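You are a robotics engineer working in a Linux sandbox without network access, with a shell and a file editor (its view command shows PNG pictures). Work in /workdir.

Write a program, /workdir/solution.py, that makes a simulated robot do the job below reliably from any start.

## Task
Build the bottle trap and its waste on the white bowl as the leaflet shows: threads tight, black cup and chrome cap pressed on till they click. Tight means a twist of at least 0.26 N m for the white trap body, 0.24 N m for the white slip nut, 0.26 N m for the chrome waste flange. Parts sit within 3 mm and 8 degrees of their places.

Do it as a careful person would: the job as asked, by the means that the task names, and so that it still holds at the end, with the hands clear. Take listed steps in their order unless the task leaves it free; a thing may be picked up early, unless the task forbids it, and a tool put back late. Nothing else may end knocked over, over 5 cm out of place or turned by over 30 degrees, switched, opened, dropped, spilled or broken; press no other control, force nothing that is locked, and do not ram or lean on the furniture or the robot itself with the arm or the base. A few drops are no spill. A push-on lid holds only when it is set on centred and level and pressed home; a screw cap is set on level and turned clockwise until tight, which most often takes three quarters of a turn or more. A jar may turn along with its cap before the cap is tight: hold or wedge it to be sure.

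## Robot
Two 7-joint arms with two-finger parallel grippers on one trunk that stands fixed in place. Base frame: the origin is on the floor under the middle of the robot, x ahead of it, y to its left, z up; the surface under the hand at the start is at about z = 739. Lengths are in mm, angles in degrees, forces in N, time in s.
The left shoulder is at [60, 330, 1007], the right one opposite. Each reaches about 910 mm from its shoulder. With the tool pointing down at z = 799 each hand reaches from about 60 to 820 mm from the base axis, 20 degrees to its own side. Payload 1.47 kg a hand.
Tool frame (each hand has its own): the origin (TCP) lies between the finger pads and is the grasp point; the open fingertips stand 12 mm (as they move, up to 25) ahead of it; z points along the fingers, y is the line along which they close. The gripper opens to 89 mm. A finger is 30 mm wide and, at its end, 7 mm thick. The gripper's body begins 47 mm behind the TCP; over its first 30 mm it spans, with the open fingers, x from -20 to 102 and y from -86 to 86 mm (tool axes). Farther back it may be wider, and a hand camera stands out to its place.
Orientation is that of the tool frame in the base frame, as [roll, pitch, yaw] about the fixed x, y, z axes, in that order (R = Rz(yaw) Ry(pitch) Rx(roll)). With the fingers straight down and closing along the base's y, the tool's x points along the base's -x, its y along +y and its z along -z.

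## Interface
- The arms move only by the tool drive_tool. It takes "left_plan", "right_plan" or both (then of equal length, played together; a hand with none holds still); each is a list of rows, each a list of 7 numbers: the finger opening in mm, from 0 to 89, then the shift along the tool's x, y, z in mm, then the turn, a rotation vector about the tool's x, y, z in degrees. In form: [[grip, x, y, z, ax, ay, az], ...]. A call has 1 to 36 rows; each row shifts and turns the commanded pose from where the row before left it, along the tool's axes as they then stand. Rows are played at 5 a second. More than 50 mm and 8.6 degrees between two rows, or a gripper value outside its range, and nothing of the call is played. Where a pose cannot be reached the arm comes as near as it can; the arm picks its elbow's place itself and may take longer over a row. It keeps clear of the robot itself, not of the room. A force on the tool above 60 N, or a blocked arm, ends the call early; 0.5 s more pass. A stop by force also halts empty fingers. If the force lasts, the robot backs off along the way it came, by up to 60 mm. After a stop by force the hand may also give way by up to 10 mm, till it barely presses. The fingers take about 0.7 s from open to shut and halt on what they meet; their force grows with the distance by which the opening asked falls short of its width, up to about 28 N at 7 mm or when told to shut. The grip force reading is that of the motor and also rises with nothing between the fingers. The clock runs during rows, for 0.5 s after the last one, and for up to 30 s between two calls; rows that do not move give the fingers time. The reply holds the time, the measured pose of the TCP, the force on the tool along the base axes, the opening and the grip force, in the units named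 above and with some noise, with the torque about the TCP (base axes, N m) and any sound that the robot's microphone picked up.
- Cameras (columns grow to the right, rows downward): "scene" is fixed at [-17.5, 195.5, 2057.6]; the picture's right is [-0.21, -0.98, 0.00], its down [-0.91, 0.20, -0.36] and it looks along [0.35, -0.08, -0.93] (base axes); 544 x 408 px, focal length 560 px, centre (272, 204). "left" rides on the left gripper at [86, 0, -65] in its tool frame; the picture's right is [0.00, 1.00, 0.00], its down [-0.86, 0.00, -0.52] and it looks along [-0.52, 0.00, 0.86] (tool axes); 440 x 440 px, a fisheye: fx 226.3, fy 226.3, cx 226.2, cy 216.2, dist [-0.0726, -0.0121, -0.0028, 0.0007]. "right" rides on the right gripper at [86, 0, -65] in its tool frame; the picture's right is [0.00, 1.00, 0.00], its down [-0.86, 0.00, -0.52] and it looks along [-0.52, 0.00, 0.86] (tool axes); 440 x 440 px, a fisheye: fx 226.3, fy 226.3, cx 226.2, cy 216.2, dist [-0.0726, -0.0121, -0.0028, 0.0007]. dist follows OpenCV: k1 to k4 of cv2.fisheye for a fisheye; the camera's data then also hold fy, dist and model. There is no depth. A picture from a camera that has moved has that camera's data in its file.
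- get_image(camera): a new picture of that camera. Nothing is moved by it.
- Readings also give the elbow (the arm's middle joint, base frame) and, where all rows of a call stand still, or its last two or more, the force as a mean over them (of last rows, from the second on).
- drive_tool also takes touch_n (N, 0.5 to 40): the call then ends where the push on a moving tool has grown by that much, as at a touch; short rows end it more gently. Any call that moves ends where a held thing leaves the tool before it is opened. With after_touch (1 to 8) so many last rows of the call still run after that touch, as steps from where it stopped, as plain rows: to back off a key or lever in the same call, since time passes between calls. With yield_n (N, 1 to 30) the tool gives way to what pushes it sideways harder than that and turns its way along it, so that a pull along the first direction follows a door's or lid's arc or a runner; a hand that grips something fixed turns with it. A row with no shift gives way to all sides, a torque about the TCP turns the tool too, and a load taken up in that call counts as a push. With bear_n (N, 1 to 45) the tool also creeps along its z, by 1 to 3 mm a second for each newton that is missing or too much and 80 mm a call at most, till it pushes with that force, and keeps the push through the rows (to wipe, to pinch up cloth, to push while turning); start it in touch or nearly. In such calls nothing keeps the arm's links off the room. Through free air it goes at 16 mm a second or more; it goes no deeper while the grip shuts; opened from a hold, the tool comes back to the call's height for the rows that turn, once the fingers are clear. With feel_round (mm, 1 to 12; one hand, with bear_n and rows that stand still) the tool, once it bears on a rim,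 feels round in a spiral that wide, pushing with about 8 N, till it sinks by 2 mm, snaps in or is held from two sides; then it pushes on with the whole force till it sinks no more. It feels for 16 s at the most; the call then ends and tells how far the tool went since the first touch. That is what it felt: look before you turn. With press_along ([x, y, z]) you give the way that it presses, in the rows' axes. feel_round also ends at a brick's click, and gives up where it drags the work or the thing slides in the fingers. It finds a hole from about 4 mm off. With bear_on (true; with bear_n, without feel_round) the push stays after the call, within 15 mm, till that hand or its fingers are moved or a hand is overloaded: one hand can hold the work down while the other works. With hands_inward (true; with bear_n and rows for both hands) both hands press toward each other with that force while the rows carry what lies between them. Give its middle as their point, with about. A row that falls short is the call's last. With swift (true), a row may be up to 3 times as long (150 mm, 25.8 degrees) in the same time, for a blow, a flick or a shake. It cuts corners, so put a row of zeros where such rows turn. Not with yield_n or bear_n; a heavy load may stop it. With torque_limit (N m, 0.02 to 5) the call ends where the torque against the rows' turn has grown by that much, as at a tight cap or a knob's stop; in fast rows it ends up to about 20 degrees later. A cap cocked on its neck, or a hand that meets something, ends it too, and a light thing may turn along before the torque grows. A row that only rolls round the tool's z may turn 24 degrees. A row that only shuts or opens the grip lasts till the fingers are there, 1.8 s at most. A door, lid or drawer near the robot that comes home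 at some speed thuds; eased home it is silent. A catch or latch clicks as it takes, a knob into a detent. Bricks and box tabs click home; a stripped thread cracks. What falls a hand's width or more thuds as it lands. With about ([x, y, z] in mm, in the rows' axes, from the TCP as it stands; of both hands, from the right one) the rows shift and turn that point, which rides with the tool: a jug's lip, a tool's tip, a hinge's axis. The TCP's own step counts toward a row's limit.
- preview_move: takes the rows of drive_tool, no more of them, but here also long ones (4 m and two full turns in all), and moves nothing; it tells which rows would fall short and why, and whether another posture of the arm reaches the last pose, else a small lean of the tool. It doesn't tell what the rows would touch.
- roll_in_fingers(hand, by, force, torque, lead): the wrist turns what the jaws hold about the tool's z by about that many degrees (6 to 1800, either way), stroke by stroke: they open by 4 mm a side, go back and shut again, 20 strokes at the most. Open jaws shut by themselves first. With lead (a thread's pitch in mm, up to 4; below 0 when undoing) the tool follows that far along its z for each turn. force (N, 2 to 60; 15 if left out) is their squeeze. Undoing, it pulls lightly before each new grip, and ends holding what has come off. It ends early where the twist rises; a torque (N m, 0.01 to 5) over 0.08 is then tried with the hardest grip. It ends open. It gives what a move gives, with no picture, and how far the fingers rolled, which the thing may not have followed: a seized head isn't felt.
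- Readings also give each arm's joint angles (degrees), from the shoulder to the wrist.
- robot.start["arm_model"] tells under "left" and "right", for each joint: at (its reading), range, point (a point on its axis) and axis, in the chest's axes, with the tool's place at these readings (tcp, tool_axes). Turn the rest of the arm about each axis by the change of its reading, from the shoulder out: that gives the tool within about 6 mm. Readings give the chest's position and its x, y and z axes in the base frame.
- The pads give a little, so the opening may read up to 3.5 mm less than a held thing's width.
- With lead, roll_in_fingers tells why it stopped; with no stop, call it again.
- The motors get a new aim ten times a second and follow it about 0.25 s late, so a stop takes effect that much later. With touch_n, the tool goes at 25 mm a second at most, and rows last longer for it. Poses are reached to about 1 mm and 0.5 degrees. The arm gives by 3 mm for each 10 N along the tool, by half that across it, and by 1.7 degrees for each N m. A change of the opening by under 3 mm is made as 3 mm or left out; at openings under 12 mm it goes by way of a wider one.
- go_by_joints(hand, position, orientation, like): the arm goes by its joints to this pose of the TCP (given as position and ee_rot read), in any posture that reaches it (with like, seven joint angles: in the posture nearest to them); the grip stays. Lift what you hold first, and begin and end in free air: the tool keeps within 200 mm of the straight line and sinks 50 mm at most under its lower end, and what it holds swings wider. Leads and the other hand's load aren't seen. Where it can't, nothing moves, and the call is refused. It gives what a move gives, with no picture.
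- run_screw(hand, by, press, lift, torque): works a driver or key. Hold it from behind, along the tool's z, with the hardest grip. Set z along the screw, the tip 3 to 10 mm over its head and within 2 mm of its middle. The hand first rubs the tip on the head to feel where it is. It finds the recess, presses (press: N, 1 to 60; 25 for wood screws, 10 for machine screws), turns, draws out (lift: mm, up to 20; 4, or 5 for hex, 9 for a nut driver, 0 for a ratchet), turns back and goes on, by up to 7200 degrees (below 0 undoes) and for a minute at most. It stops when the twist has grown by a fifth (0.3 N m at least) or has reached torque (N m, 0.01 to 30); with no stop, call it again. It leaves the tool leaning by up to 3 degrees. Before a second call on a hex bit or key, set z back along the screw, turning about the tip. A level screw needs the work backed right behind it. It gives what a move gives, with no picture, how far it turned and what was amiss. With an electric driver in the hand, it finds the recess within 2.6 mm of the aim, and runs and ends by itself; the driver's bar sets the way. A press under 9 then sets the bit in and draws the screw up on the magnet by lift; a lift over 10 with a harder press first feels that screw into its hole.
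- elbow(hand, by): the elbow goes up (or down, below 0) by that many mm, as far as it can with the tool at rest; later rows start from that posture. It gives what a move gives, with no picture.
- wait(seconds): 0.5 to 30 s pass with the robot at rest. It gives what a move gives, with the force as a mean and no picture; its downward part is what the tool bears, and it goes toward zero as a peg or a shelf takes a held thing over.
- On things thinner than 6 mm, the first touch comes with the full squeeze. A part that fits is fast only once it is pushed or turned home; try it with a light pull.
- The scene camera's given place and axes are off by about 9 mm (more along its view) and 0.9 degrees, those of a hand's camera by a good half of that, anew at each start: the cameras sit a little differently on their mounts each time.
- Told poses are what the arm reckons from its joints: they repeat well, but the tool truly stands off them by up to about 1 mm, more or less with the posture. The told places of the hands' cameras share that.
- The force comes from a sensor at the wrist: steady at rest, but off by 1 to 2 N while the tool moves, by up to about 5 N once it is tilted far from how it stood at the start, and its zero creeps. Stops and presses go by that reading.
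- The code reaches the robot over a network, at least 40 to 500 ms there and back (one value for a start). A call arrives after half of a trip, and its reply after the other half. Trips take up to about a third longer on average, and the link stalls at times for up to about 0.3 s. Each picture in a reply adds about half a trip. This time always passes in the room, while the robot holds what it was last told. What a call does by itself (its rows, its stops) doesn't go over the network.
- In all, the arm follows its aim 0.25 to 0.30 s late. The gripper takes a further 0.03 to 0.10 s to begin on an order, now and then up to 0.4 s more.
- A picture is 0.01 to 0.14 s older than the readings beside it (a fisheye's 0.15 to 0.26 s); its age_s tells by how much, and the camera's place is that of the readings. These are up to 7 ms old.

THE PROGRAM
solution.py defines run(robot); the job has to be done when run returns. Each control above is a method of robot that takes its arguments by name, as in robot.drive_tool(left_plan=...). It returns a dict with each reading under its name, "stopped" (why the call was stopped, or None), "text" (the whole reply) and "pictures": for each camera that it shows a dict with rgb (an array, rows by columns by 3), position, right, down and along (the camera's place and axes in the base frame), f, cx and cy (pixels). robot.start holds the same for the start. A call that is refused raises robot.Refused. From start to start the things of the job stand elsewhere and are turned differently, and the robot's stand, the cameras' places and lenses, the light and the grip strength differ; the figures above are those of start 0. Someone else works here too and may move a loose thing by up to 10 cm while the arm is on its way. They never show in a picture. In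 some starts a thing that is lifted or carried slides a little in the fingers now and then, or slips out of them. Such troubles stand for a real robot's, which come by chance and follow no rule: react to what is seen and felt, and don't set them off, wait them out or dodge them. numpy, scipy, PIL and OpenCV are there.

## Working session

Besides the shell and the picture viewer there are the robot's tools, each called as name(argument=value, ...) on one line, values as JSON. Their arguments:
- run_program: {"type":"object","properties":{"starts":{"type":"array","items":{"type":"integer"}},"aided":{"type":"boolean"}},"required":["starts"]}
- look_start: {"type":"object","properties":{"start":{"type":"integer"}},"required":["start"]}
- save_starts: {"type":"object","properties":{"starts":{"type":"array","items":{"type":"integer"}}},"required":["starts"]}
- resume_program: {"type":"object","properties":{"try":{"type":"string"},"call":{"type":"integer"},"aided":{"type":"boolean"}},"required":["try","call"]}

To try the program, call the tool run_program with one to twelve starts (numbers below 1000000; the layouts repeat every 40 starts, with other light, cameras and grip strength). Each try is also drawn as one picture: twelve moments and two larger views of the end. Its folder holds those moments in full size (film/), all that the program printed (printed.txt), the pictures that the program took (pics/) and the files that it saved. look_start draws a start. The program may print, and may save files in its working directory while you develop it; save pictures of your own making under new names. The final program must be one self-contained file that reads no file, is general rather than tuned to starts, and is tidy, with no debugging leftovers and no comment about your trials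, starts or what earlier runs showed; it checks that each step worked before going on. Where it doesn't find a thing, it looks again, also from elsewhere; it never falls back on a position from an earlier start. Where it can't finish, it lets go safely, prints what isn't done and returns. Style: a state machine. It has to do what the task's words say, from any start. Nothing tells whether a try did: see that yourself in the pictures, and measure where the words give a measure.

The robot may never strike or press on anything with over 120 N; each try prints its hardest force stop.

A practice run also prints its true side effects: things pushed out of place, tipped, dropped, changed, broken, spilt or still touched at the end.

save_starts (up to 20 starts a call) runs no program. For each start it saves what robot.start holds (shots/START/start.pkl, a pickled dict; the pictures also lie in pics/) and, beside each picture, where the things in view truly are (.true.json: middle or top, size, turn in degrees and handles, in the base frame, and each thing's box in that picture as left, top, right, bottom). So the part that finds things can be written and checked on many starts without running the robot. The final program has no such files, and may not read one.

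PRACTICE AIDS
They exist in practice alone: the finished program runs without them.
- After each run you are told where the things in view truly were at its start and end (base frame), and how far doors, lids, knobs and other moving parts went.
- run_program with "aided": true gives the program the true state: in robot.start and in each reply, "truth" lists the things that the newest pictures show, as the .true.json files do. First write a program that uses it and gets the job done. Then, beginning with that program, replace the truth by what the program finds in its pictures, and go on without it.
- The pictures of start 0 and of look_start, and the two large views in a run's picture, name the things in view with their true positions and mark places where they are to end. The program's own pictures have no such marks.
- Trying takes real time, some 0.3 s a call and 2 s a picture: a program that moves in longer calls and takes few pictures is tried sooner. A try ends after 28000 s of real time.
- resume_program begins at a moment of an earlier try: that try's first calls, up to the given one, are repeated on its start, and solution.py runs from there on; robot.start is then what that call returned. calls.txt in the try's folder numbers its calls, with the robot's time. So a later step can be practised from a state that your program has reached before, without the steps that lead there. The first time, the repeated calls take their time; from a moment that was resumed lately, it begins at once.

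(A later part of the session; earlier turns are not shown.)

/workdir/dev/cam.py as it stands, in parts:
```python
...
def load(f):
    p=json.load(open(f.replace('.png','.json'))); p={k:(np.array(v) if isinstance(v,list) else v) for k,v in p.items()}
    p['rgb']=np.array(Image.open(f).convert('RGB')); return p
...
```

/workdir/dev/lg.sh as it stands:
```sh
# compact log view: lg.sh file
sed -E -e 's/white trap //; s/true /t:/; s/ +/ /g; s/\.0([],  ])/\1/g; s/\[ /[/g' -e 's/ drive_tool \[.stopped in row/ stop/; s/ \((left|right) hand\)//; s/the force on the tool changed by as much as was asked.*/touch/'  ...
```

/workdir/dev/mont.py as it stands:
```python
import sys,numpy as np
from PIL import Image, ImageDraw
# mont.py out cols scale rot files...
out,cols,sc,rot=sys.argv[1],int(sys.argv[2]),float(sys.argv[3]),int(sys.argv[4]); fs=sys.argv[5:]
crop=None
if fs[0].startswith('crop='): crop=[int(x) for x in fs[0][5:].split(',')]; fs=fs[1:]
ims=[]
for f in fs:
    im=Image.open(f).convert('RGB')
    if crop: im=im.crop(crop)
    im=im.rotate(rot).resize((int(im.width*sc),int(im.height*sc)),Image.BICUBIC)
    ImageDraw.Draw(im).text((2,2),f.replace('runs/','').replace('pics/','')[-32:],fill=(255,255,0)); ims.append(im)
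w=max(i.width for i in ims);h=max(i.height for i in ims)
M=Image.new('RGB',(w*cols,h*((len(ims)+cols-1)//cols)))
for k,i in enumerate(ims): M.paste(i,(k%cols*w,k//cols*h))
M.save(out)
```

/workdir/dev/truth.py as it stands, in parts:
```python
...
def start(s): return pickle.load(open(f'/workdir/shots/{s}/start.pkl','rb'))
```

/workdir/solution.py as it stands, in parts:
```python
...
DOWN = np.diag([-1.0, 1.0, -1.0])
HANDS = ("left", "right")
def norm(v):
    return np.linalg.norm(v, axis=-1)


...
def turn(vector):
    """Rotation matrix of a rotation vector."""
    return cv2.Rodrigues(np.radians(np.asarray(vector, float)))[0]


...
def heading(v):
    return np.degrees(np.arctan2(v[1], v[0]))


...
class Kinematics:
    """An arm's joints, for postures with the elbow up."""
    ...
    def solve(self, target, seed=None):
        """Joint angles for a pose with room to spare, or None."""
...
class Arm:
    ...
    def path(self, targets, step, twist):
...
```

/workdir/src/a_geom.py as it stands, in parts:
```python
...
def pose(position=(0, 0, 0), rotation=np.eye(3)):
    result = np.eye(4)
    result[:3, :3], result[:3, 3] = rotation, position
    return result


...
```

```bash
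cd /workdir; sed -n '/=====/,$p' runs/018_start164/log.txt > /tmp/l.txt; sh dev/lg.sh /tmp/l.txt 130 | sed -E 's/\[53[0-9.]+ -1[0-9.]+ /[/; s/\[53[0-9], -1[0-9], /[/' | head -170
```

```text
=====
164 grasp [371.1 265.7 777.4] yaw -11.6 F [-0.2 -0.3 0.4] T [0.03 -0.04 0. ] gap 29.6 3.6
 t:blue cone washer [943] -80 25 [927, 960]
 t:blue cone washer [943] -80 25 [927, 960]
 t:grey inlet pipe [897] -60 1 [849, 945]
182 grasp [348.9 -41.1 783.1] yaw 45.1 F [0. -0.4 0.2] T [0.05 0.02 -0.01] gap 49.6 28.1
inhand white slip nut [-0.21 0.13 30.33] -> [-0.25 0.39 30.45] [0.37 -0.5 0. ] 0.89
 # 188 stop 7: touch
187 over z=187.4 [970.9] yaw 34.1 F [0.1 0. 0.5] T [0.05 -0.01 -0.01] gap 49.6 27.7
 # 189 drive_tool ['the right tool went since the first touch: [0.8, -1.7, -1.2]']
188 felt z=186.1 [969.6] yaw 34 F [-0.7 0.6 6.3] T [0.15 -0.02 0.01] gap 49.6 27.8
 # 190 stop 3: touch
189 down z=186.3 [969.8] yaw 34 F [0.1 0.2 0.5] T [0.14 0.02 -0.01] gap 49.6 27.6
 t:white slip nut [948] -116 5 [935, 960]
 t:blue cone washer [942] -80 22 [927, 957]
 t:body [532, 0, 838] 91 1 [795, 880]
[12.2 12.3 0.1 122.6 60.4 52.1 61.2]
195 at outlet [531. 46.3 844.7] yaw 91 F [0.2 0.4 0.1] T [-0.04 0.02 -0.03] gap 55.2 0.2
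196 hold [530.1 46.1 844.9] yaw 91 F [0.1 0.5 0.1] T [-0.07 0.01 -0.05] gap 34.4 27.6
 # 200 stop 2: the torque grew by the amount asked; the commanded pose is now the measured one']
199 turned 5 [969.4] yaw 169.1 F [0.3 0.4 1.5] T [0.08 -0.06 -0.06] gap 50.4 28.5
 t:white slip nut [948] -120 6 [934, 961]
 t:bowl [779] -48 0 [751, 807]
205 press 4 [968.8] yaw 174 F [0.6 -0.4 2.4] T [0.01 -0.01 -0.01] gap 50.8 28.1
206 [968.5] yaw 168.2 F [0.5 -0.7 2.4] T [0.05 -0.03 0.04] gap 50.8 28.3
207 [968.2] yaw 162.3 F [-0.8 -1.5 3.1] T [0.05 -0.04 0.02] gap 50.8 28.1
208 [968.2] yaw 156.3 F [-0.8 -1.3 3.2] T [0.01 0.01 0.04] gap 50.8 27.2
209 [968.1] yaw 150.6 F [-1. -1.5 3.3] T [0.1 0.01 0.13] gap 50.8 28.0
210 [968.2] yaw 144.5 F [-0.2 0. 2.3] T [0.06 0. 0.08] gap 50.8 28.0
211 [968.2] yaw 138.4 F [-0.1 0. 3. ] T [0.11 -0.01 0.11] gap 50.8 27.5
212 [968.3] yaw 132.6 F [0.3 -0.5 2.6] T [0.06 -0.06 0.06] gap 50.8 27.9
213 [968.4] yaw 126.5 F [-0.7 -0.8 3.2] T [0.09 -0.12 0.07] gap 50.8 27.6
214 [968.5] yaw 120.3 F [0.3 -0.4 2.9] T [0.1 -0.08 0.08] gap 50.8 28.0
215 [968.6] yaw 114.2 F [0. 0.1 2.9] T [0.1 -0.08 0.06] gap 50.8 27.8
 t:body [531, 1, 837] 92 0 [795, 879]
 t:white slip nut [947] 180 9 [933, 962]
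 t:bowl [779] -48 0 [751, 807]
217 unloaded [968.7] yaw 114.1 F [0.4 0.2 0.4] T [0.03 -0.07 0. ] gap 50.8 27.8
 t:white slip nut [948] 180 11 [933, 963]
 t:blue cone washer [943] -129 15 [931, 954]
 t:grey inlet pipe [897] -96 2 [849, 945]
seetop grey inlet pipe [0.62 -1.7 99.64] [0.11 1.89 194.57] 0.43
238 grasp [568.5 -321.7 804.8] yaw 0.9 F [0. -0.6 0. ] T [0.09 0. 0. ] gap 51.1 27.3
inhand black waste cup [-0.23 -0.12 52.56] -> [-0.23 0.17 52.48] [0.49 0.06 0. ] 0.76
 # 244 stop 13: touch
243 seat z=176.2 [532.4 -8.9 981.7] yaw 34 F [-0.2 -0.9 0.5] T [0.05 -0.02 0. ] gap 51.1 28.2
 t:black waste cup [951] 93 0 [928, 975]
245 push 8 z=175.5 [531.7 -9.1 981. ] yaw 34 F [0.6 -1.3 5.9] T [0.04 -0.01 0. ] gap 51.1 27.6
 # 247 drive_tool ['heard: snap']
246 push 12 z=174.2 [532. -9.7 979.7] yaw 33.9 F [0.3 -2. 8.9] T [-0.09 -0.03 0. ] gap 51.1 27.6
247 z=174.6 [531.7 -8.9 980.1] yaw 33.9 F [-0.2 -1.1 0.7] T [-0.07 -0.11 -0.01] gap 51.1 27.4
 # 253 stop 9: touch
252 tips z=221 [997.9] yaw 33.9 F [-0.1 -0.5 0.5] T [0.09 0.01 -0.01] gap 38 0.3
253 push 10 z=220.6 [997.5] yaw 33.9 F [0.1 0.2 7.7] T [0.24 0.02 -0.02] gap 38.4 1.4
254 push 15 z=220.5 [997.4] yaw 34 F [-0.4 -0.3 12.1] T [0.22 0.09 -0.01] gap 38.8 2.6
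255 push 20 z=219.9 [996.8] yaw 34.1 F [-1.2 1.1 15.4] T [0.28 0.03 -0.05] gap 40.4 2.4
256 push 25 z=220.6 [530.8 -9.9 997.5] yaw 34.3 F [-1.8 1. 22.8] T [0.14 0.07 -0.01] gap 34.8 3.2
257 push 30 z=220.6 [530.6 -9.9 997.5] yaw 34.3 F [-1.8 0.6 26.4] T [0.08 0.12 -0.02] gap 35.2 4.4
258 push 35 z=220.5 [997.4] yaw 34 F [-1.7 0.7 30.3] T [0.21 0.1 0.04] gap 35.6 4.9
259 push 40 z=220.4 [530.8 -9.8 997.3] yaw 34.1 F [-2.9 0.3 35.7] T [0.15 0.18 -0.04] gap 36.4 6.7
260 push 45 z=220.3 [530.8 -9.7 997.2] yaw 34.1 F [-2.2 0. 39. ] T [0.11 0.07 -0.03] gap 36.9 7.9
261 push 50 z=220 [530.5 -9.7 996.9] yaw 34.1 F [-2.4 0. 42.8] T [0.09 0.07 -0.03] gap 37.6 9.0
 # 263 stop 7: the held thing left the tool; the commanded pose is now the measured one']
262 z=220.6 [997.5] yaw 34.2 F [0.1 -0.6 1.5] T [0.09 0. -0.01] gap 38 0.1
seetop black waste cup [0.87 -0.89 174.22] [0.71 -0.53 220.21] 0.76
 t:black waste cup [949] 95 0 [926, 972]
276 in tip=3.9 [373.6 -124.5 779.9] yaw 33 F [-0.2 -0.5 -0.3] T [0.07 -0.03 -0.01] gap 0 22.9
277 spread [373.6 -124.5 780.2] yaw 33 F [0.2 -0.4 0.2] T [0.06 -0.01 -0.03] gap 18.4 0.0
 # 282 stop 7: touch
281 seat z=218.3 [999.8] yaw 34 F [-0.2 -0.8 -0.2] T [0.11 -0.03 0. ] gap 18.4 0.1
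 t:yellow basin gasket [976] 146 1 [970, 982]
283 push 10 z=216 [997.5] yaw 34 F [-0.3 -0.4 5.6] T [0.11 -0.04 0. ] gap 18.4 0.2
284 push 20 z=215.9 [997.4] yaw 34 F [-0.5 -0.5 16.7] T [0.08 0.05 -0.01] gap 18.4 0.1
285 z=216.1 [997.6] yaw 34 F [-0.1 -0.9 -0.2] T [0.13 -0.02 -0.01] gap 18.4 0.0
 t:yellow basin gasket [974] 146 0 [968, 979]
 # 291 stop 10: touch
290 tips z=227.9 [1004.4] yaw 34 F [-0.3 -0.5 0.8] T [0.05 -0.05 -0.01] gap 42 0.0
291 push 10 z=227.5 [1004. ] yaw 34 F [0. -0.6 8.8] T [0.04 -0.11 0. ] gap 42.4 0.5
292 push 20 z=228 [1004.5] yaw 33.9 F [-0.1 0.2 16.1] T [0.22 -0.18 0. ] gap 35.6 0.1
293 push 30 z=226.3 [1002.8] yaw 34 F [-0.3 -0.2 23.6] T [0.13 -0.19 0. ] gap 44 5.4
294 push 40 z=226 [1002.5] yaw 34 F [-1.6 -0.7 34.7] T [0.07 -0.09 -0.01] gap 44.8 10.3
 # 296 stop 6: the held thing left the tool; the commanded pose is now the measured one']
295 z=227.8 [1004.3] yaw 34.1 F [-0.1 -0.3 0.5] T [0.1 0. -0.01] gap 42 0.7
 t:yellow basin gasket [974] 146 0 [968, 979]
306 grasp [464.7 -308.3 796.1] yaw 2.8 F [-1.4 -0.2 2.1] T [0.01 -0.04 -0.01] gap 57.6 28.2
inhand chrome waste flange [-0.2 0.51 43.72] -> [1.11 0.16 42.5 ] [0.21 0.55 -0. ] 0.79
 # 312 stop 14: touch
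311 seat z=209 [1004.5] yaw 33.9 F [-0.4 -0.5 -0.3] T [0.09 -0.12 -0.01] gap 57.6 27.5
 t:chrome waste flange [975] -129 0 [959, 991]
[8.8 12.2 3.8 122.9 60.2 51.3 61.2]
318 at outlet [530.9 46.4 844.9] yaw 91 F [0.1 0.7 -0.5] T [-0.11 -0.01 -0.03] gap 55.2 0.0
319 hold [530.9 46.6 844.9] yaw 91 F [0. 0.9 -0.4] T [-0.12 -0.01 -0.04] gap 34.4 28.0
322 turned 288 [1003.5] yaw -114.2 F [0.1 -0.4 3.8] T [0.08 -0.12 0.02] gap 56.8 27.2
 t:chrome waste flange [974] -58 0 [958, 990]
 t:bowl [779] -48 0 [751, 807]
329 turned 288 [1002.2] yaw -114.1 F [-0.1 -0.5 4.4] T [-0.01 -0.13 0.02] gap 57.6 28.0
 t:chrome waste flange [972] 14 0 [956, 989]
 t:bowl [779] -48 0 [751, 807]
336 turned 288 [1001.2] yaw -113.8 F [-0.9 -0.6 4.7] T [0.06 -0.02 0.03] gap 58 27.5
 t:chrome waste flange [971] 86 0 [955, 987]
 t:bowl [779] -48 0 [751, 807]
343 turned 288 [1000.5] yaw -114 F [-1. -0.6 6.5] T [0.19 0.18 0.02] gap 58 27.7
 t:chrome waste flange [970] 158 1 [954, 987]
 t:bowl [779] -48 0 [751, 807]
350 turned 288 [1000.7] yaw -113.8 F [-0.8 -1.2 7. ] T [0.03 -0.1 0.06] gap 57.6 27.5
 t:chrome waste flange [970] -130 0 [954, 986]
 t:bowl [779] -48 0 [751, 807]
357 turned 288 [1000.9] yaw -113.6 F [0.8 0.8 6.1] T [0.1 -0.28 0.04] gap 57.2 27.1
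 t:chrome waste flange [970] -56 0 [954, 986]
 t:bowl [779] -48 0 [751, 807]
 t:black waste cup [949] 52 0 [926, 972]
364 press 4 [1000.6] yaw 174 F [-0.6 -0.8 2.8] T [0.01 0.05 0. ] gap 57.6 28.3
365 [1000.6] yaw 168.3 F [-0.5 -0.8 3. ] T [-0.02 0.04 0.02] gap 57.6 27.9
366 [1000.6] yaw 162.3 F [0.2 -0.4 3.9] T [0.03 -0.07 0.02] gap 57.6 28.1
367 [1000.6] yaw 156.2 F [-0.4 -1.2 3.1] T [-0.04 0.03 0.01] gap 57.6 28.2
368 [1000.6] yaw 150.2 F [-1. -0.5 3.1] T [0.04 0.03 0.01] gap 57.6 27.7
369 [1000.6] yaw 144 F [-0.2 -0.5 4. ] T [0.12 -0.09 0.02] gap 57.6 27.5
370 [1000.6] yaw 138.3 F [-0.9 -0.7 3.7] T [0.02 0.01 0.02] gap 57.6 27.6
371 [1000.6] yaw 132.1 F [-0.3 -0.2 3.8] T [0.16 -0.03 0.02] gap 57.6 27.4
372 [1000.7] yaw 126 F [0.4 -0.3 3.7] T [0.15 -0.09 0.01] gap 57.6 28.0
373 [1000.7] yaw 120.2 F [-0.5 -0.6 3.9] T [0.07 -0.04 0.03] gap 57.6 28.5
374 [1000.7] yaw 114.2 F [-1.2 -0.5 3.9] T [0.03 0.05 0.02] gap 57.6 27.9
 t:body [532, 0, 837] 91 0 [795, 879]
 t:bowl [779] -48 0 [751, 807]
 t:chrome waste flange [970] -116 0 [954, 986]
376 unloaded [1000.7] yaw 114.2 F [-0.5 -0.3 0.3] T [0.08 -0.07 0. ] gap 57.6 27.9
 t:chrome waste flange [970] -118 0 [954, 986]
 t:black waste cup [949] -9 0 [926, 972]
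 t:yellow basin gasket [974] 26 0 [968, 979]
seetop chrome waste flange [0.55 -1.56 202.37] [0.3 -1.19 234.37] 0.76
397 grasp [392.1 -222.1 809.2] yaw 18.1 F [-0.1 -0.8 -0.2] T [0.1 0. 0. ] gap 8 27.5
inhand teal hair catcher [0.17 -0.6 56.97] -> [-0.11 -0.23 57.65] [0.1 0.71 0. ] 0.84
 # 403 stop 20: touch
402 seat z=204.4 [1015.1] yaw 33.9 F [-0.4 -0.6 0.6] T [0.06 -0.05 0. ] gap 8 27.9
 t:teal hair catcher [979] -149 1 [957, 1001]
404 push 6 z=204.4 [1015.1] yaw 33.9 F [0.2 -0.7 4.6] T [0.11 -0.11 0. ] gap 8 28.8
405 z=204.6 [1015.3] yaw 33.9 F [-0.2 -0.5 0.5] T [0.08 -0.06 0. ] gap 8 28.2
 t:teal hair catcher [979] -150 0 [957, 1001]
seetop teal hair catcher [0.63 -1.5 205.06] [0.94 -1.27 249.05] 0.59
421 grasp [493.6 -205.9 783.1] yaw 15.9 F [0.1 -0.8 -0.6] T [0.13 0.01 -0.01] gap 52 28.2
inhand chrome waste cap [-0.37 0.33 30.45] -> [-0.76 -0.05 30.08] [-0.3 1.75 0. ] 0.72
 # 427 stop 9: touch
426 seat z=241.4 [1024.5] yaw 34 F [-0.1 -0.8 0.3] T [0.12 -0.03 -0.01] gap 52 27.4
 t:chrome waste cap [1002] 103 1 [992, 1012]
428 push 6 z=241.3 [1024.4] yaw 34 F [0.3 -0.7 4.2] T [0.13 -0.13 -0.01] gap 52 27.8
429 push 10 z=241 [1024.1] yaw 34 F [-0.1 -0.3 8.5] T [0.12 -0.1 -0.01] gap 52 28.4
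430 z=241.2 [1024.3] yaw 34 F [-0.4 -0.5 0.3] T [0.08 -0.05 0. ] gap 52 27.5
 t:chrome waste cap [1002] 105 0 [992, 1011]
 # 437 stop 9: touch
436 tips z=259.7 [1036.6] yaw 34 F [-0.2 -0.3 0.2] T [0.02 -0.02 0. ] gap 0 22.8
437 push 10 z=259.5 [1036.4] yaw 34 F [0. 0.5 8.2] T [0.03 -0.15 0.01] gap 0 21.8
438 push 15 z=259.3 [1036.2] yaw 34 F [0.1 0.2 11.7] T [0.07 -0.14 0. ] gap 0 22.0
439 push 20 z=259.4 [1036.3] yaw 34 F [0.5 0.1 17.1] T [0.14 -0.2 0. ] gap 0 21.7
440 push 25 z=259.2 [1036.1] yaw 34 F [0.2 -0.5 20.6] T [0.23 -0.23 -0.01] gap 0 22.0
441 push 30 z=259.1 [1036. ] yaw 34 F [0.3 -0.8 24.6] T [0.21 -0.21 0. ] gap 0 21.9
442 push 35 z=258.9 [1035.8] yaw 34 F [0.2 -0.9 29.5] T [0.15 -0.17 -0.01] gap 0 21.6
443 push 40 z=258.4 [1035.3] yaw 34 F [-0.1 -0.3 33.6] T [0.09 -0.14 -0.01] gap 0 22.1
 # 445 drive_tool ['heard: snap']
444 push 45 z=257.7 [1034.6] yaw 34 F [0.1 -0.2 37.7] T [0.08 -0.17 -0.01] gap 0 22.5
445 z=258.6 [1035.5] yaw 34 F [-0.1 -0.1 1.8] T [0.02 -0.05 -0.01] gap 0 22.4
 t:bowl [779] -48 0 [751, 807]
 t:green bowl seal [806] 162 0 [801, 810]
 t:body [532, 0, 837] 91 0 [795, 879]
 t:grey inlet pipe [897] 162 0 [849, 944]
 t:blue cone washer [881] -157 0 [876, 885]
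 t:white slip nut [887] 178 0 [877, 897]
 t:black waste cup [949] -9 0 [926, 972]
 t:yellow basin gasket [974] 26 0 [968, 979]
 t:chrome waste flange [970] -118 0 [954, 986]
 t:teal hair catcher [979] -148 0 [957, 1001]
```

```bash
cd /workdir; cat > dev/lg2.sh <<'E'
# lg2.sh file from-pattern to-pattern
sed -n "/$2/,/${3:-ENDEND}/p" "$1" > /tmp/l.txt; sh /workdir/dev/lg.sh /tmp/l.txt 160 | sed -E 's/\[5[23][0-9.]+ -[0-9.]+ /[/; s/\[53[0-9], -1[0-9], /[/; s/T \[[-0-9.]+ [-0-9.]+ ([-0-9.]+) ?\]/T \1/; s/; the commanded pose.*//; s/ yaw / y/; s/ gap / g/' | grep -v "t:bowl"
E
sh dev/lg2.sh runs/018_start204/log.txt ===== | grep -v -E "^[0-9]+ z=" | head -170
```

```text
=====
166 grasp [371.2 266.2 777.8] y-11.6 F [-0.9 0.3 2.1] T 0.01 g29.3 4.3
 t:blue cone washer [942] -80 14 [931, 953]
 t:blue cone washer [942] -80 14 [931, 953]
 t:grey inlet pipe [897] -60 0 [849, 944]
184 grasp [347.9 -41.8 781.4] y44.9 F [0.1 -0.4 0.1] T 0. g49.6 27.7
inhand white slip nut [0.21 0.42 30.82] -> [-0.06 -0.3 30.46] [0.02 -0.21 -0. ] 0.92
 # 190 stop 6: touch
189 over z=188.7 [969.3] y33.9 F [-0.7 -0.8 0.3] T -0.02 g49.6 27.6
 # 191 drive_tool ['the right tool went since the first touch: [0.6, -1.7, -0.3]']
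190 felt z=125.6 [906.2] y33.1 F [-0.2 1.6 6.5] T 0.03 g49.1 27.2
 # 192 stop 2: touch
191 down z=126.2 [906.8] y33.7 F [-0.1 0.4 0.6] T -0.01 g49.1 26.5
 t:white slip nut [887] -114 1 [877, 897]
 t:blue cone washer [881] -74 1 [876, 886]
 t:body [530, 0, 838] 98 1 [795, 880]
[8.8 7.7 6. 129.1 65.4 44.8 63.2]
197 at outlet [523.8 45.4 844.9] y98 F [-0.1 -0.4 -1. ] T 0.02 g55.2 0.1
198 hold [523.8 45.8 845. ] y98.1 F [0.2 -0.3 -1.2] T 0. g34.4 28.1
201 turned 288 [905.3] y-113.9 F [2.3 4.5 5.5] T 0.03 g50 27.5
 t:white slip nut [885] -42 1 [875, 895]
208 turned 288 [903.7] y-114 F [2.5 3.9 4.1] T 0.04 g49.1 27.1
 t:white slip nut [883] 31 1 [873, 893]
215 turned 288 [901.9] y-114.2 F [2. 4.8 4. ] T 0.04 g49.1 27.3
 t:white slip nut [881] 102 1 [871, 892]
 # 223 stop 32: the torque grew by the amount asked
222 turned 243 [900.4] y-69.8 F [2.2 -0.9 0.1] T -0.25 g49.1 27.2
 t:white slip nut [879] -146 0 [869, 890]
228 press 4 [900.8] y173.2 F [0. -0.3 5. ] T 0.02 g49.6 27.3
229 [900.5] y168.2 F [-0.2 -1.1 4.9] T 0.51 g50 28.3
 t:white slip nut [879] -147 0 [869, 890]
 t:body [530, 0, 837] 97 0 [795, 880]
231 unloaded [900.5] y168.6 F [-0.1 -0.4 1. ] T 0.09 g50 28.0
 t:white slip nut [879] -147 0 [869, 889]
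 t:blue cone washer [881] -75 0 [876, 885]
 t:grey inlet pipe [897] -52 0 [849, 944]
seetop grey inlet pipe [-2.66 -1.74 96.61] [0.14 -0.69 191.56] 0.63
252 grasp [567.5 -322.6 802.6] y0.8 F [-0.1 -0.2 0.3] T 0. g51.2 27.1
inhand black waste cup [0.26 -0.3 52.26] -> [-0.26 0.15 52.21] [-0.1 -0.08 -0. ] 0.78
 # 258 stop 13: touch
257 seat z=176.5 [978.9] y33.8 F [-0.1 -0.3 1. ] T 0.01 g51.2 27.5
 t:black waste cup [951] 93 0 [927, 974]
259 push 8 z=176.3 [978.7] y33.8 F [-0.1 -0.4 6.8] T 0.01 g51.2 27.7
260 push 12 z=176.2 [978.6] y33.8 F [-0.2 -0.3 10.2] T 0. g51.2 27.9
 # 267 stop 8: touch
266 tips z=222.7 [996.7] y33.8 F [-0.3 -0.6 0.7] T 0. g37.9 0.2
267 push 10 z=222.5 [996.5] y33.7 F [0.1 -0.1 9.1] T 0. g38.4 0.3
268 push 15 z=222.2 [996.2] y33.8 F [-0.1 0. 12.6] T 0. g38.8 1.0
269 push 20 z=222.5 [996.5] y33.8 F [0.3 -1.4 17.8] T 0. g34.4 2.6
270 push 25 z=222.4 [996.4] y33.8 F [0.3 0.2 21.6] T 0.01 g34.9 2.7
271 push 30 z=222.2 [996.2] y33.8 F [-0.4 -0.2 26.6] T 0. g35.1 4.3
 # 273 drive_tool ['heard: snap']
272 push 35 z=221.1 [995.1] y33.8 F [1. -0.5 29.7] T 0. g35.1 4.7
273 push 40 z=221 [995. ] y33.8 F [0. -0.2 35.8] T -0.01 g36 6.3
274 push 45 z=221 [995.] y33.8 F [0.7 0.3 39.2] T 0. g36 7.7
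275 push 50 z=219.6 [993.6] y33.8 F [0.4 -0.1 42.6] T 0. g42.4 10.9
 # 277 stop 4: the held thing left the tool
seetop black waste cup [-3.64 -0.13 169.73] [-0.66 -0.36 215.63] 0.51
 t:black waste cup [949] 94 0 [926, 972]
290 in tip=3.3 [372.8 -126.1 778.1] y33.1 F [0. -0.5 0.4] T 0.01 g0 20.3
291 spread [372.8 -126.1 778.6] y33.2 F [-0.1 -0.3 0.5] T 0.01 g18.3 0.2
 # 296 stop 3: touch
295 seat z=216.8 [995.1] y33.6 F [0.3 -0.4 1. ] T 0. g18.3 0.1
 t:yellow basin gasket [974] 146 0 [968, 979]
297 push 10 z=216.6 [994.9] y33.6 F [0.8 0. 9.3] T 0.01 g18.3 0.0
298 push 20 z=216.4 [994.7] y33.9 F [0.6 0.2 17.8] T 0.01 g18.3 0.1
 t:yellow basin gasket [974] 147 0 [968, 979]
 # 305 stop 4: touch
304 tips z=228.1 [1001.7] y33.9 F [0.1 -0.2 0.6] T 0. g41.6 0.1
305 push 10 z=228 [1001.6] y33.9 F [0.6 -0.4 8.6] T 0.01 g42 0.7
306 push 20 z=227.8 [1001.4] y33.9 F [0.1 0.1 17.5] T 0. g42.8 2.6
307 push 30 z=227.6 [1001.2] y33.9 F [-0.6 0.4 26.1] T 0. g43.5 5.5
308 push 40 z=227.4 [1001. ] y33.9 F [-0.1 -0.4 34.8] T 0. g44.8 8.3
 # 311 stop 2: the held thing left the tool
 t:yellow basin gasket [974] 147 0 [968, 979]
320 grasp [462.6 -309.4 793. ] y2.9 F [0.2 -0.1 0.1] T 0. g57.5 27.2
inhand chrome waste flange [0.16 0.14 42.94] -> [-3.64 -0.57 44.18] [0.05 -2.65 0. ] 0.76
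 # 326 stop 8: touch
325 seat z=206.2 [1000.7] y34.1 F [0.1 -0.3 0.3] T 0.01 g57.5 27.4
 t:chrome waste flange [976] -129 1 [959, 992]
[8.8 7.6 6. 129.3 65.7 44.8 62.9]
332 at outlet [523.7 46.1 845.2] y98 F [-0.3 -0.6 -1.1] T 0.05 g54.7 0.1
333 hold [523.7 46.4 845.3] y98 F [-0.2 -0.6 -1.1] T 0.06 g34.4 27.9
 # 337 stop 23: the torque grew by the amount asked
336 turned 171 [999.5] y3 F [0. -0.2 0.4] T 0. g56.8 28.5
 t:chrome waste flange [974] 59 0 [958, 991]
 t:black waste cup [949] 96 0 [926, 972]
342 press 4 [999.5] y174.1 F [0.3 -0.3 4. ] T 0. g58 27.9
343 [999.6] y168.3 F [-0.1 0.6 3.6] T 0.02 g58 27.9
344 [999.5] y162.2 F [-0.3 -0.2 4.4] T 0.04 g58 28.0
345 [999.6] y156.3 F [-0.7 0. 4.7] T 0.04 g58 27.7
346 [999.5] y150.2 F [-0.3 0. 4.7] T 0.02 g58 27.5
347 [999.5] y144.2 F [0.2 -0.2 4.6] T 0.02 g58 28.2
348 [999.5] y138.2 F [0. 0. 4.4] T 0.03 g58 27.2
349 [999.5] y132.4 F [0.7 -0.2 4.3] T 0.01 g58 27.5
350 [999.5] y126.2 F [-0.4 0. 4.8] T 0.04 g58 28.1
351 [999.5] y120.1 F [-0.6 -0.2 4.5] T 0.03 g58 28.2
352 [999.4] y114.3 F [-0.3 -0.1 4.6] T 0.04 g58 27.9
 t:chrome waste flange [974] 0 0 [958, 990]
 t:body [530, 1, 837] 98 0 [795, 879]
354 unloaded [999.6] y114.2 F [-1. -0.3 0.8] T 0.01 g58 27.6
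 t:chrome waste flange [974] 0 0 [958, 990]
 t:black waste cup [949] 52 0 [926, 972]
 t:yellow basin gasket [974] 93 0 [968, 979]
seetop chrome waste flange [0.15 -0.24 207.21] [0.11 -0.2 239.21] 0.81
375 grasp [391.3 -222. 807.1] y17.8 F [0.3 -0.1 0.4] T 0. g8 28.0
inhand teal hair catcher [0.13 0.71 56.54] -> [-0.09 0.39 55.55] [-0.07 -0.15 -0. ] 0.84
 # 381 stop 20: touch
380 seat z=210.1 [1015.8] y33.8 F [0. -0.6 1. ] T 0. g8 27.9
 t:teal hair catcher [983] -149 0 [961, 1005]
382 push 6 z=210 [1015.7] y33.8 F [0.2 -0.6 5.4] T 0. g8 28.1
 t:teal hair catcher [983] -150 0 [961, 1005]
seetop teal hair catcher [-0.06 0.11 210.03] [-0.16 0.93 254.02] 0.66
399 grasp [491.6 -207.1 781. ] y15.9 F [0.3 -0.2 -0.1] T 0. g51.9 28.1
inhand chrome waste cap [0.33 -0.23 30.49] -> [0.23 0.13 29.82] [0.4 -0.51 0. ] 0.76
 # 405 stop 9: touch
404 seat z=246 [1026. ] y34.1 F [0.2 -0.5 0.8] T -0.01 g51.9 27.8
 t:chrome waste cap [1006] 103 0 [996, 1015]
406 push 6 z=245.6 [1025.6] y34.1 F [0.2 0. 5.2] T -0.01 g51.9 27.7
407 push 10 z=245.5 [1025.5] y34 F [0.5 -0.2 9.3] T 0. g51.9 27.5
 t:chrome waste cap [1006] 103 0 [996, 1015]
 # 415 stop 9: touch
414 tips z=264.2 [1038.2] y34 F [0.2 -0.2 0.5] T 0.01 g0 23.2
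415 push 10 z=263.9 [1037.9] y34 F [-0.1 -0.4 9.2] T 0. g0 22.2
416 push 15 z=263.7 [1037.7] y34 F [0.3 -0.1 13.6] T 0. g0 22.0
417 push 20 z=263.6 [1037.6] y34 F [0. -0.1 17.9] T 0. g0 22.4
418 push 25 z=263.6 [1037.6] y34 F [0.3 0.4 21.2] T -0.01 g0 21.7
 # 420 drive_tool ['heard: snap']
419 push 30 z=262.5 [1036.5] y34 F [-0.5 -0.7 25.2] T 0. g0 21.7
420 push 35 z=262.4 [1036.4] y34 F [0.2 -0.1 29.7] T -0.01 g0 22.0
421 push 40 z=262.4 [1036.4] y34 F [-0.7 -0.7 35.2] T 0. g0 21.6
422 push 45 z=262.4 [1036.4] y34 F [-0.2 -0.9 39.9] T 0.01 g0 21.9
 t:green bowl seal [806] 169 0 [801, 810]
 t:body [530, 1, 837] 98 0 [795, 879]
 t:grey inlet pipe [897] -93 0 [849, 944]
 t:blue cone washer [881] -74 0 [876, 885]
 t:white slip nut [879] -146 0 [869, 889]
 t:black waste cup [949] 52 0 [926, 972]
 t:yellow basin gasket [974] 93 0 [968, 979]
 t:chrome waste flange [974] 0 0 [958, 990]
 t:teal hair catcher [983] -150 0 [961, 1005]
 t:chrome waste cap [1005] 103 0 [995, 1014]
```

```bash
cd /workdir; sh dev/lg2.sh runs/018_start244/log.txt ===== | grep -E "turned|t:white slip|t:chrome waste fl|t:black|heard|press|inhand|seat|over|felt|T 0.[1-9]|T -0.[1-9]" | head -70; echo; for s in 164 204 244; do sh dev/lg2.sh runs/018_start$s/log.txt "press 48" unloaded | head -16; done
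```

```text
inhand white slip nut [-0.09 0.17 30.45] -> [-0.47 -0.17 30.2 ] [0.16 -0.41 0. ] 0.89
194 over z=170.9 [952.3] y34.1 F [0.2 -0.3 0. ] T -0.01 g49.6 28.0
 t:white slip nut [887] -116 0 [877, 897]
205 turned 288 [906.2] y-113.9 F [0.9 -0.6 6. ] T 0.04 g49.9 28.2
 t:white slip nut [885] -43 0 [875, 895]
212 turned 288 [904.5] y-114.1 F [1.2 -1. 5.8] T 0.04 g49.2 27.5
 t:white slip nut [883] 30 0 [873, 893]
219 turned 288 [902.6] y-113.6 F [0.9 -1.1 5.4] T 0.04 g49.2 27.8
 t:white slip nut [881] 102 0 [871, 891]
226 turned 197 [901.5] y-22.6 F [0.6 0. 0.5] T -0.18 g49.6 27.2
 t:white slip nut [880] -95 0 [870, 890]
232 press 4 [902. ] y174.2 F [-0.3 -2.6 4.2] T 0.03 g49.9 28.1
233 [902.1] y168.7 F [-0.4 -3.2 4.7] T 0.25 g49.9 28.0
234 [902. ] y162.8 F [-0.9 -2.9 4.6] T 0.33 g49.9 27.8
235 [901.6] y156.9 F [0. -3. 4.2] T 0.28 g49.6 27.1
236 [901. ] y150.8 F [-0.8 -2.7 3.3] T 0.33 g49.2 26.2
237 [900.9] y145.3 F [-0.1 -2.8 3.2] T 0.4 g48.8 26.3
 t:white slip nut [880] -113 0 [870, 890]
239 unloaded [900.9] y145.5 F [0. -3.3 1.1] T 0.19 g48.8 26.3
 t:white slip nut [880] -113 0 [870, 890]
inhand black waste cup [0.56 0.15 52.12] -> [-0.17 -0.15 49.88] [-0.02 -0.22 0. ] 0.81
265 seat z=176.4 [977.5] y33.8 F [-0.1 -0.8 1.3] T -0.01 g50.9 27.3
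 t:black waste cup [951] 91 0 [928, 974]
 # 278 drive_tool ['heard: snap']
 t:black waste cup [949] 91 0 [926, 972]
303 seat z=219 [999.1] y33.7 F [0.3 -0.8 0.2] T 0. g18.4 0.1
inhand chrome waste flange [0.23 0.02 43.43] -> [1.76 0.12 42.21] [-0.07 0.36 0. ] 0.85
333 seat z=209.3 [1002.8] y33.9 F [0.1 -0.2 0.7] T 0. g57.6 27.9
 t:chrome waste flange [976] -129 0 [959, 992]
344 turned 288 [1001.3] y-113.7 F [0.8 -0.1 5.2] T 0.02 g56.9 28.0
 t:chrome waste flange [974] -57 0 [958, 990]
351 turned 288 [1000.5] y-113.9 F [0.5 -0.1 6.6] T 0.04 g57.6 27.9
 t:chrome waste flange [974] 15 0 [958, 990]
358 turned 288 [1000.1] y-113.7 F [0.6 0.3 6.3] T 0.03 g58 27.5
 t:chrome waste flange [974] 87 0 [957, 990]
365 turned 288 [1000.2] y-113.9 F [0.5 -1. 6.5] T 0.04 g57.6 28.1
 t:chrome waste flange [974] 160 0 [957, 990]
372 turned 288 [1000.6] y-113.9 F [0.1 -0.8 7.7] T 0.03 g57.1 27.1
 t:chrome waste flange [973] -127 0 [957, 990]
379 turned 288 [1000.5] y-113.8 F [0.6 -0.4 7.3] T 0.04 g57.1 28.1
 t:chrome waste flange [973] -56 0 [957, 990]
 t:black waste cup [950] -166 0 [927, 973]
386 press 4 [1000.4] y173.5 F [0.7 -0.6 3.1] T 0. g57.6 27.9
 t:chrome waste flange [973] -115 0 [957, 989]
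 t:chrome waste flange [973] -115 0 [957, 989]
 t:black waste cup [949] 143 0 [926, 972]
inhand teal hair catcher [0.64 0.1 56.34] -> [0.38 0.34 56.37] [-0.04 -0.24 -0. ] 0.85
424 seat z=209.2 [1016.8] y33.9 F [0.3 -0.6 0.7] T -0.01 g7.9 27.5
inhand chrome waste cap [0.08 -0.33 30.64] -> [-1.2 -0.09 30.46] [-0.19 0.88 0. ] 0.78
448 seat z=252.6 [1034.3] y33.9 F [0.1 -0.6 0.4] T -0.01 g52 27.5
 # 461 drive_tool ['heard: snap']
 t:white slip nut [880] -113 0 [870, 890]
 t:black waste cup [949] 143 0 [926, 972]
 t:chrome waste flange [973] -115 0 [957, 989]

104 press 48 [881.5] y114.2 F [-3. 3.2 43.4] T -0.03 g41.2 27.2
105 [881.5] y109 F [-1.7 2.7 42.7] T 0.37 g41.2 27.1
 t:body [545, -6, 837] 29 0 [795, 879]
107 unloaded [881.5] y109 F [-0.6 0.7 2.5] T -0.01 g41.2 27.0
104 press 48 [880.9] y114.2 F [-0.5 0.7 38.7] T -0.03 g42 28.0
105 [881. ] y109.1 F [-0.1 0.6 38.7] T 0.25 g42 28.4
106 [881. ] y103.2 F [0.3 -0.8 38.6] T 0.32 g41.6 27.7
107 [880.7] y97.6 F [-1.8 1.9 39.6] T 0.48 g42 28.2
 t:body [542, -3, 837] 44 0 [795, 879]
109 unloaded [881.2] y97.7 F [-0.5 0.2 1.9] T -0.01 g42 27.9
104 press 48 [880.7] y114.3 F [-1.2 1.7 41.2] T -0.02 g42.4 28.0
105 [880.7] y108.5 F [0. 0.3 40.3] T 0.22 g42.4 27.5
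106 [880.5] y102.8 F [0.4 -1.2 40. ] T 0.29 g42 27.7
107 [879.8] y96.7 F [-0.2 -1.4 39.2] T 0.31 g43.2 27.7
108 [879.3] y90.8 F [-1.6 -0.7 39.9] T 0.36 g43.9 27.6
109 [878.6] y84.8 F [-1. -0.5 39.3] T 0.22 g44.9 28.1
110 [878.2] y78.6 F [-0.6 0.3 38.3] T 0.16 g44.9 27.9
111 [877.9] y72.7 F [0.1 -1.3 36.8] T 0.27 g45.1 28.3
112 [877.6] y67.2 F [-0.6 0. 37.7] T 0.38 g46 28.4
 t:body [543, -4, 837] 38 0 [795, 879]
114 unloaded [880.9] y67.2 F [-1.2 0.8 6. ] T 0. g42 27.8
```

View /workdir/runs/018_start204/film.png

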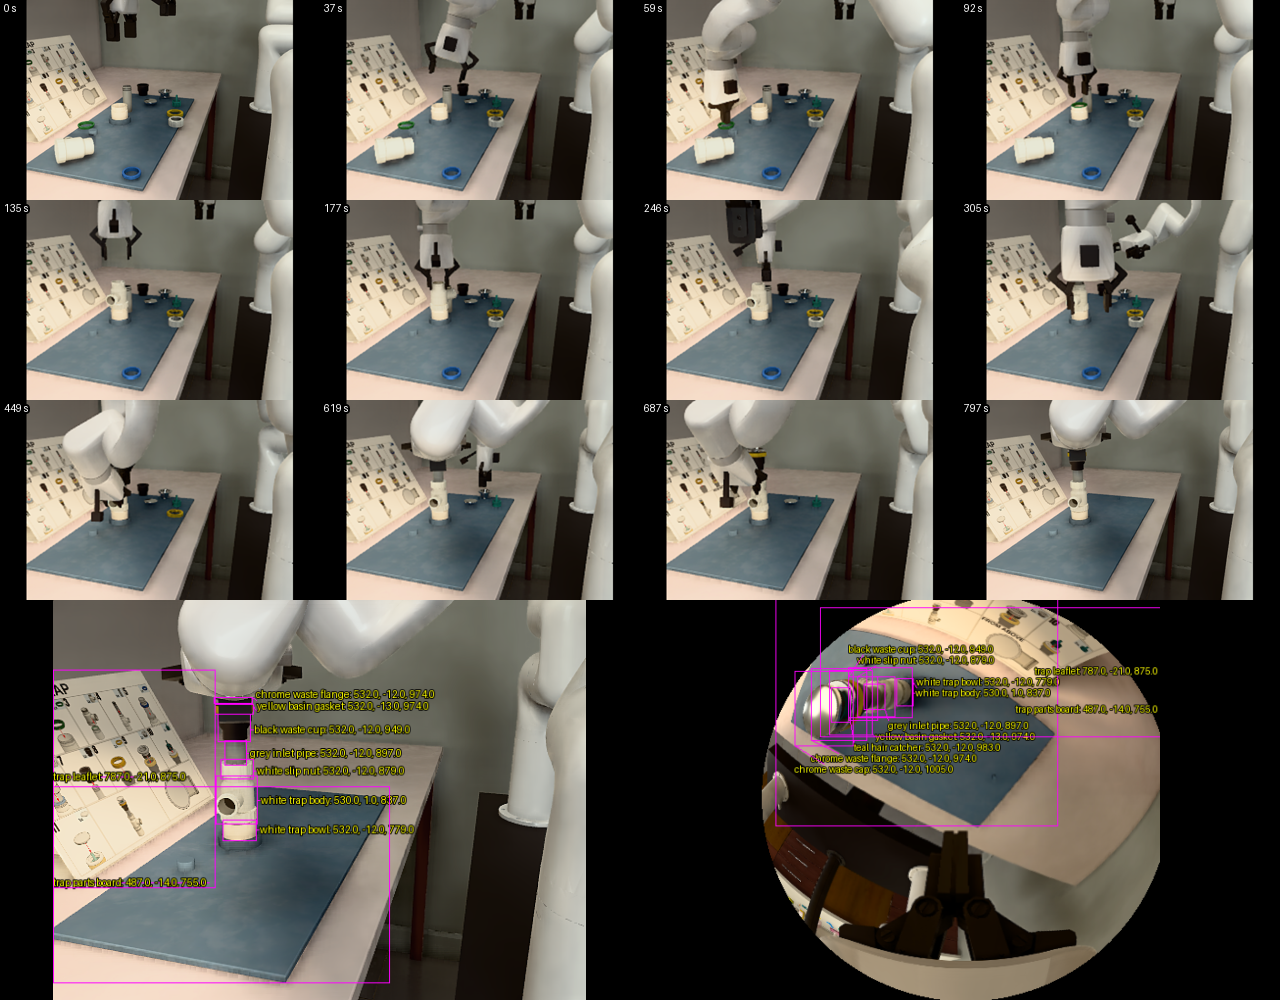

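```bash
cd /workdir; cat dev/truth.py; cat > /tmp/reach.py <<'E'
import sys,pickle,json,glob
sys.path.insert(0,'/workdir')
from solution import *
def truth(s):
    T={}
    for f in glob.glob(f'/workdir/shots/{s}/pics/*.true.json'):
        d=json.load(open(f)); d=d if isinstance(d,list) else d.get('things') or d.get('truth')
        for t in d: T[t['name']]=t
    return T
out=[]
for s in range(40):
    st=pickle.load(open(f'/workdir/shots/{s}/start.pkl','rb')); T=truth(s)
    if 'white trap bowl' not in T: print(s,'nobowl'); continue
    b=np.array(T['white trap bowl']['centre'])-Z*28
    chest=pose(st["chest position"], np.transpose(st["chest axes"]))
    ks=sorted([Kinematics(st['arm_model'][h],chest) for h in HANDS],key=lambda k:norm(k.shoulder-b))
    row=[]
    for k in ks:
        r=[]
        for z in (58,106,126,195,228,262,300):
            for lean in range(0,70,5):
                p=b+Z*z; R=turn(Z*(heading(p-k.shoulder)+180+40))@DOWN@turn(Y*lean)
                if k.solve(pose(p-R[:,2]*23,R)) is not None: break
            r.append(lean)
        row.append((int(norm((k.shoulder-b)[:2])),r))
    out.append((row[0][0],s,b[:2],row))
for o in sorted(out,key=lambda o:o[0])[::-1][:14]+sorted(out,key=lambda o:o[0])[:2]: print(o[1:])
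print(st['arm_model']['right'])
E
python3 /tmp/reach.py
```

```text
import json,glob,pickle,numpy as np
def truth(s):
    T={}
    for f in glob.glob(f'/workdir/shots/{s}/pics/*.true.json'):
        for t in json.load(open(f))['things']: T[t['name']]=t
    return T
def start(s): return pickle.load(open(f'/workdir/shots/{s}/start.pkl','rb'))
(35, array([685.,  30.]), [(693, [0, 0, 0, 5, 10, 10, 15]), (721, [5, 5, 10, 15, 15, 20, 25])])
(28, array([673., -34.]), [(680, [0, 0, 0, 0, 5, 10, 15]), (713, [5, 5, 5, 10, 15, 15, 20])])
(24, array([658., -22.]), [(672, [0, 0, 0, 0, 5, 10, 15]), (694, [0, 0, 0, 5, 10, 15, 20])])
(31, array([660., -37.]), [(667, [0, 0, 0, 0, 5, 5, 10]), (703, [0, 5, 5, 10, 10, 15, 20])])
(3, array([670.,  65.]), [(665, [0, 0, 0, 0, 0, 5, 10]), (726, [5, 10, 10, 15, 20, 20, 25])])
(6, array([640.,  28.]), [(653, [0, 0, 0, 0, 0, 5, 10]), (681, [0, 0, 0, 5, 5, 10, 15])])
(14, array([611., -11.]), [(636, [0, 0, 0, 0, 0, 0, 5]), (648, [0, 0, 0, 0, 0, 0, 5])])
(2, array([602.,   0.]), [(634, [0, 0, 0, 0, 0, 0, 5]), (634, [0, 0, 0, 0, 0, 0, 5])])
(11, array([630., -53.]), [(633, [0, 0, 0, 0, 0, 0, 0]), (686, [0, 0, 0, 5, 5, 10, 15])])
(26, array([608., -48.]), [(615, [0, 0, 0, 0, 0, 0, 0]), (665, [0, 0, 0, 0, 0, 5, 10])])
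(36, array([578.,  -1.]), [(613, [0, 0, 0, 0, 0, 0, 0]), (614, [0, 0, 0, 0, 0, 0, 0])])
(16, array([545.,   5.]), [(583, [0, 0, 0, 0, 0, 0, 0]), (589, [0, 0, 0, 0, 0, 0, 0])])
(30, array([563., -39.]), [(581, [0, 0, 0, 0, 0, 0, 0]), (623, [0, 0, 0, 0, 0, 0, 0])])
(37, array([556., -42.]), [(573, [0, 0, 0, 0, 0, 0, 0]), (619, [0, 0, 0, 0, 0, 0, 0])])
(9, array([451., -87.]), [(460, [0, 0, 0, 0, 0, 0, 0]), (571, [0, 0, 0, 0, 0, 0, 0])])
(33, array([ 471., -116.]), [(463, [0, 0, 0, 0, 0, 0, 0]), (606, [0, 0, 0, 0, 0, 0, 0])])
{'at': [72.97, -13.87, -41.77, 117.02, -9.71, 73.64, -145.21], 'range': [[-175.0, 175.0], [-116.0, 118.0], [-175.0, 175.0], [-3.0, 181.0], [-175.0, 175.0], [-95.0, 178.0], [-175.0, 175.0]], 'point': [[60.0, -330.0, 0.0], [60.0, -330.0, 0.0], [39.4, -397.1, 284.5], [84.0, -371.0, 293.8], [379.0, -182.0, 270.7], [379.0, -182.0, 270.7], [441.6, -138.8, 173.6]], 'axis': [[0.0, 0.0, 1.0], [-0.9561, 0.2929, 0.0], [-0.0702, -0.2292, 0.9709], [-0.5237, 0.8368, 0.1597], [0.7883, 0.547, -0.2818], [-0.5707, 0.8212, -0.0022], [0.0012, -0.0019, -1.0]], 'slides': [False, False, False, False, False, False, False], 'tcp': [441.7, -139.1, 23.9], 'tool_axes': [[-1.0, -0.0002, -0.0012], [-0.0002, 1.0, -0.0019], [0.0012, -0.0019, -1.0]]}
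```

```bash
cd /workdir; python3 dev/mont.py dev/v.png 5 0.62 0 crop=20,0,544,330 $(for i in 1 2 3 5 6 7 8 9 10 11 12 13 14 15 16 17 18 19 24 35; do echo shots/$i/pics/*scene.png; done)
```

```text
(no output)
```

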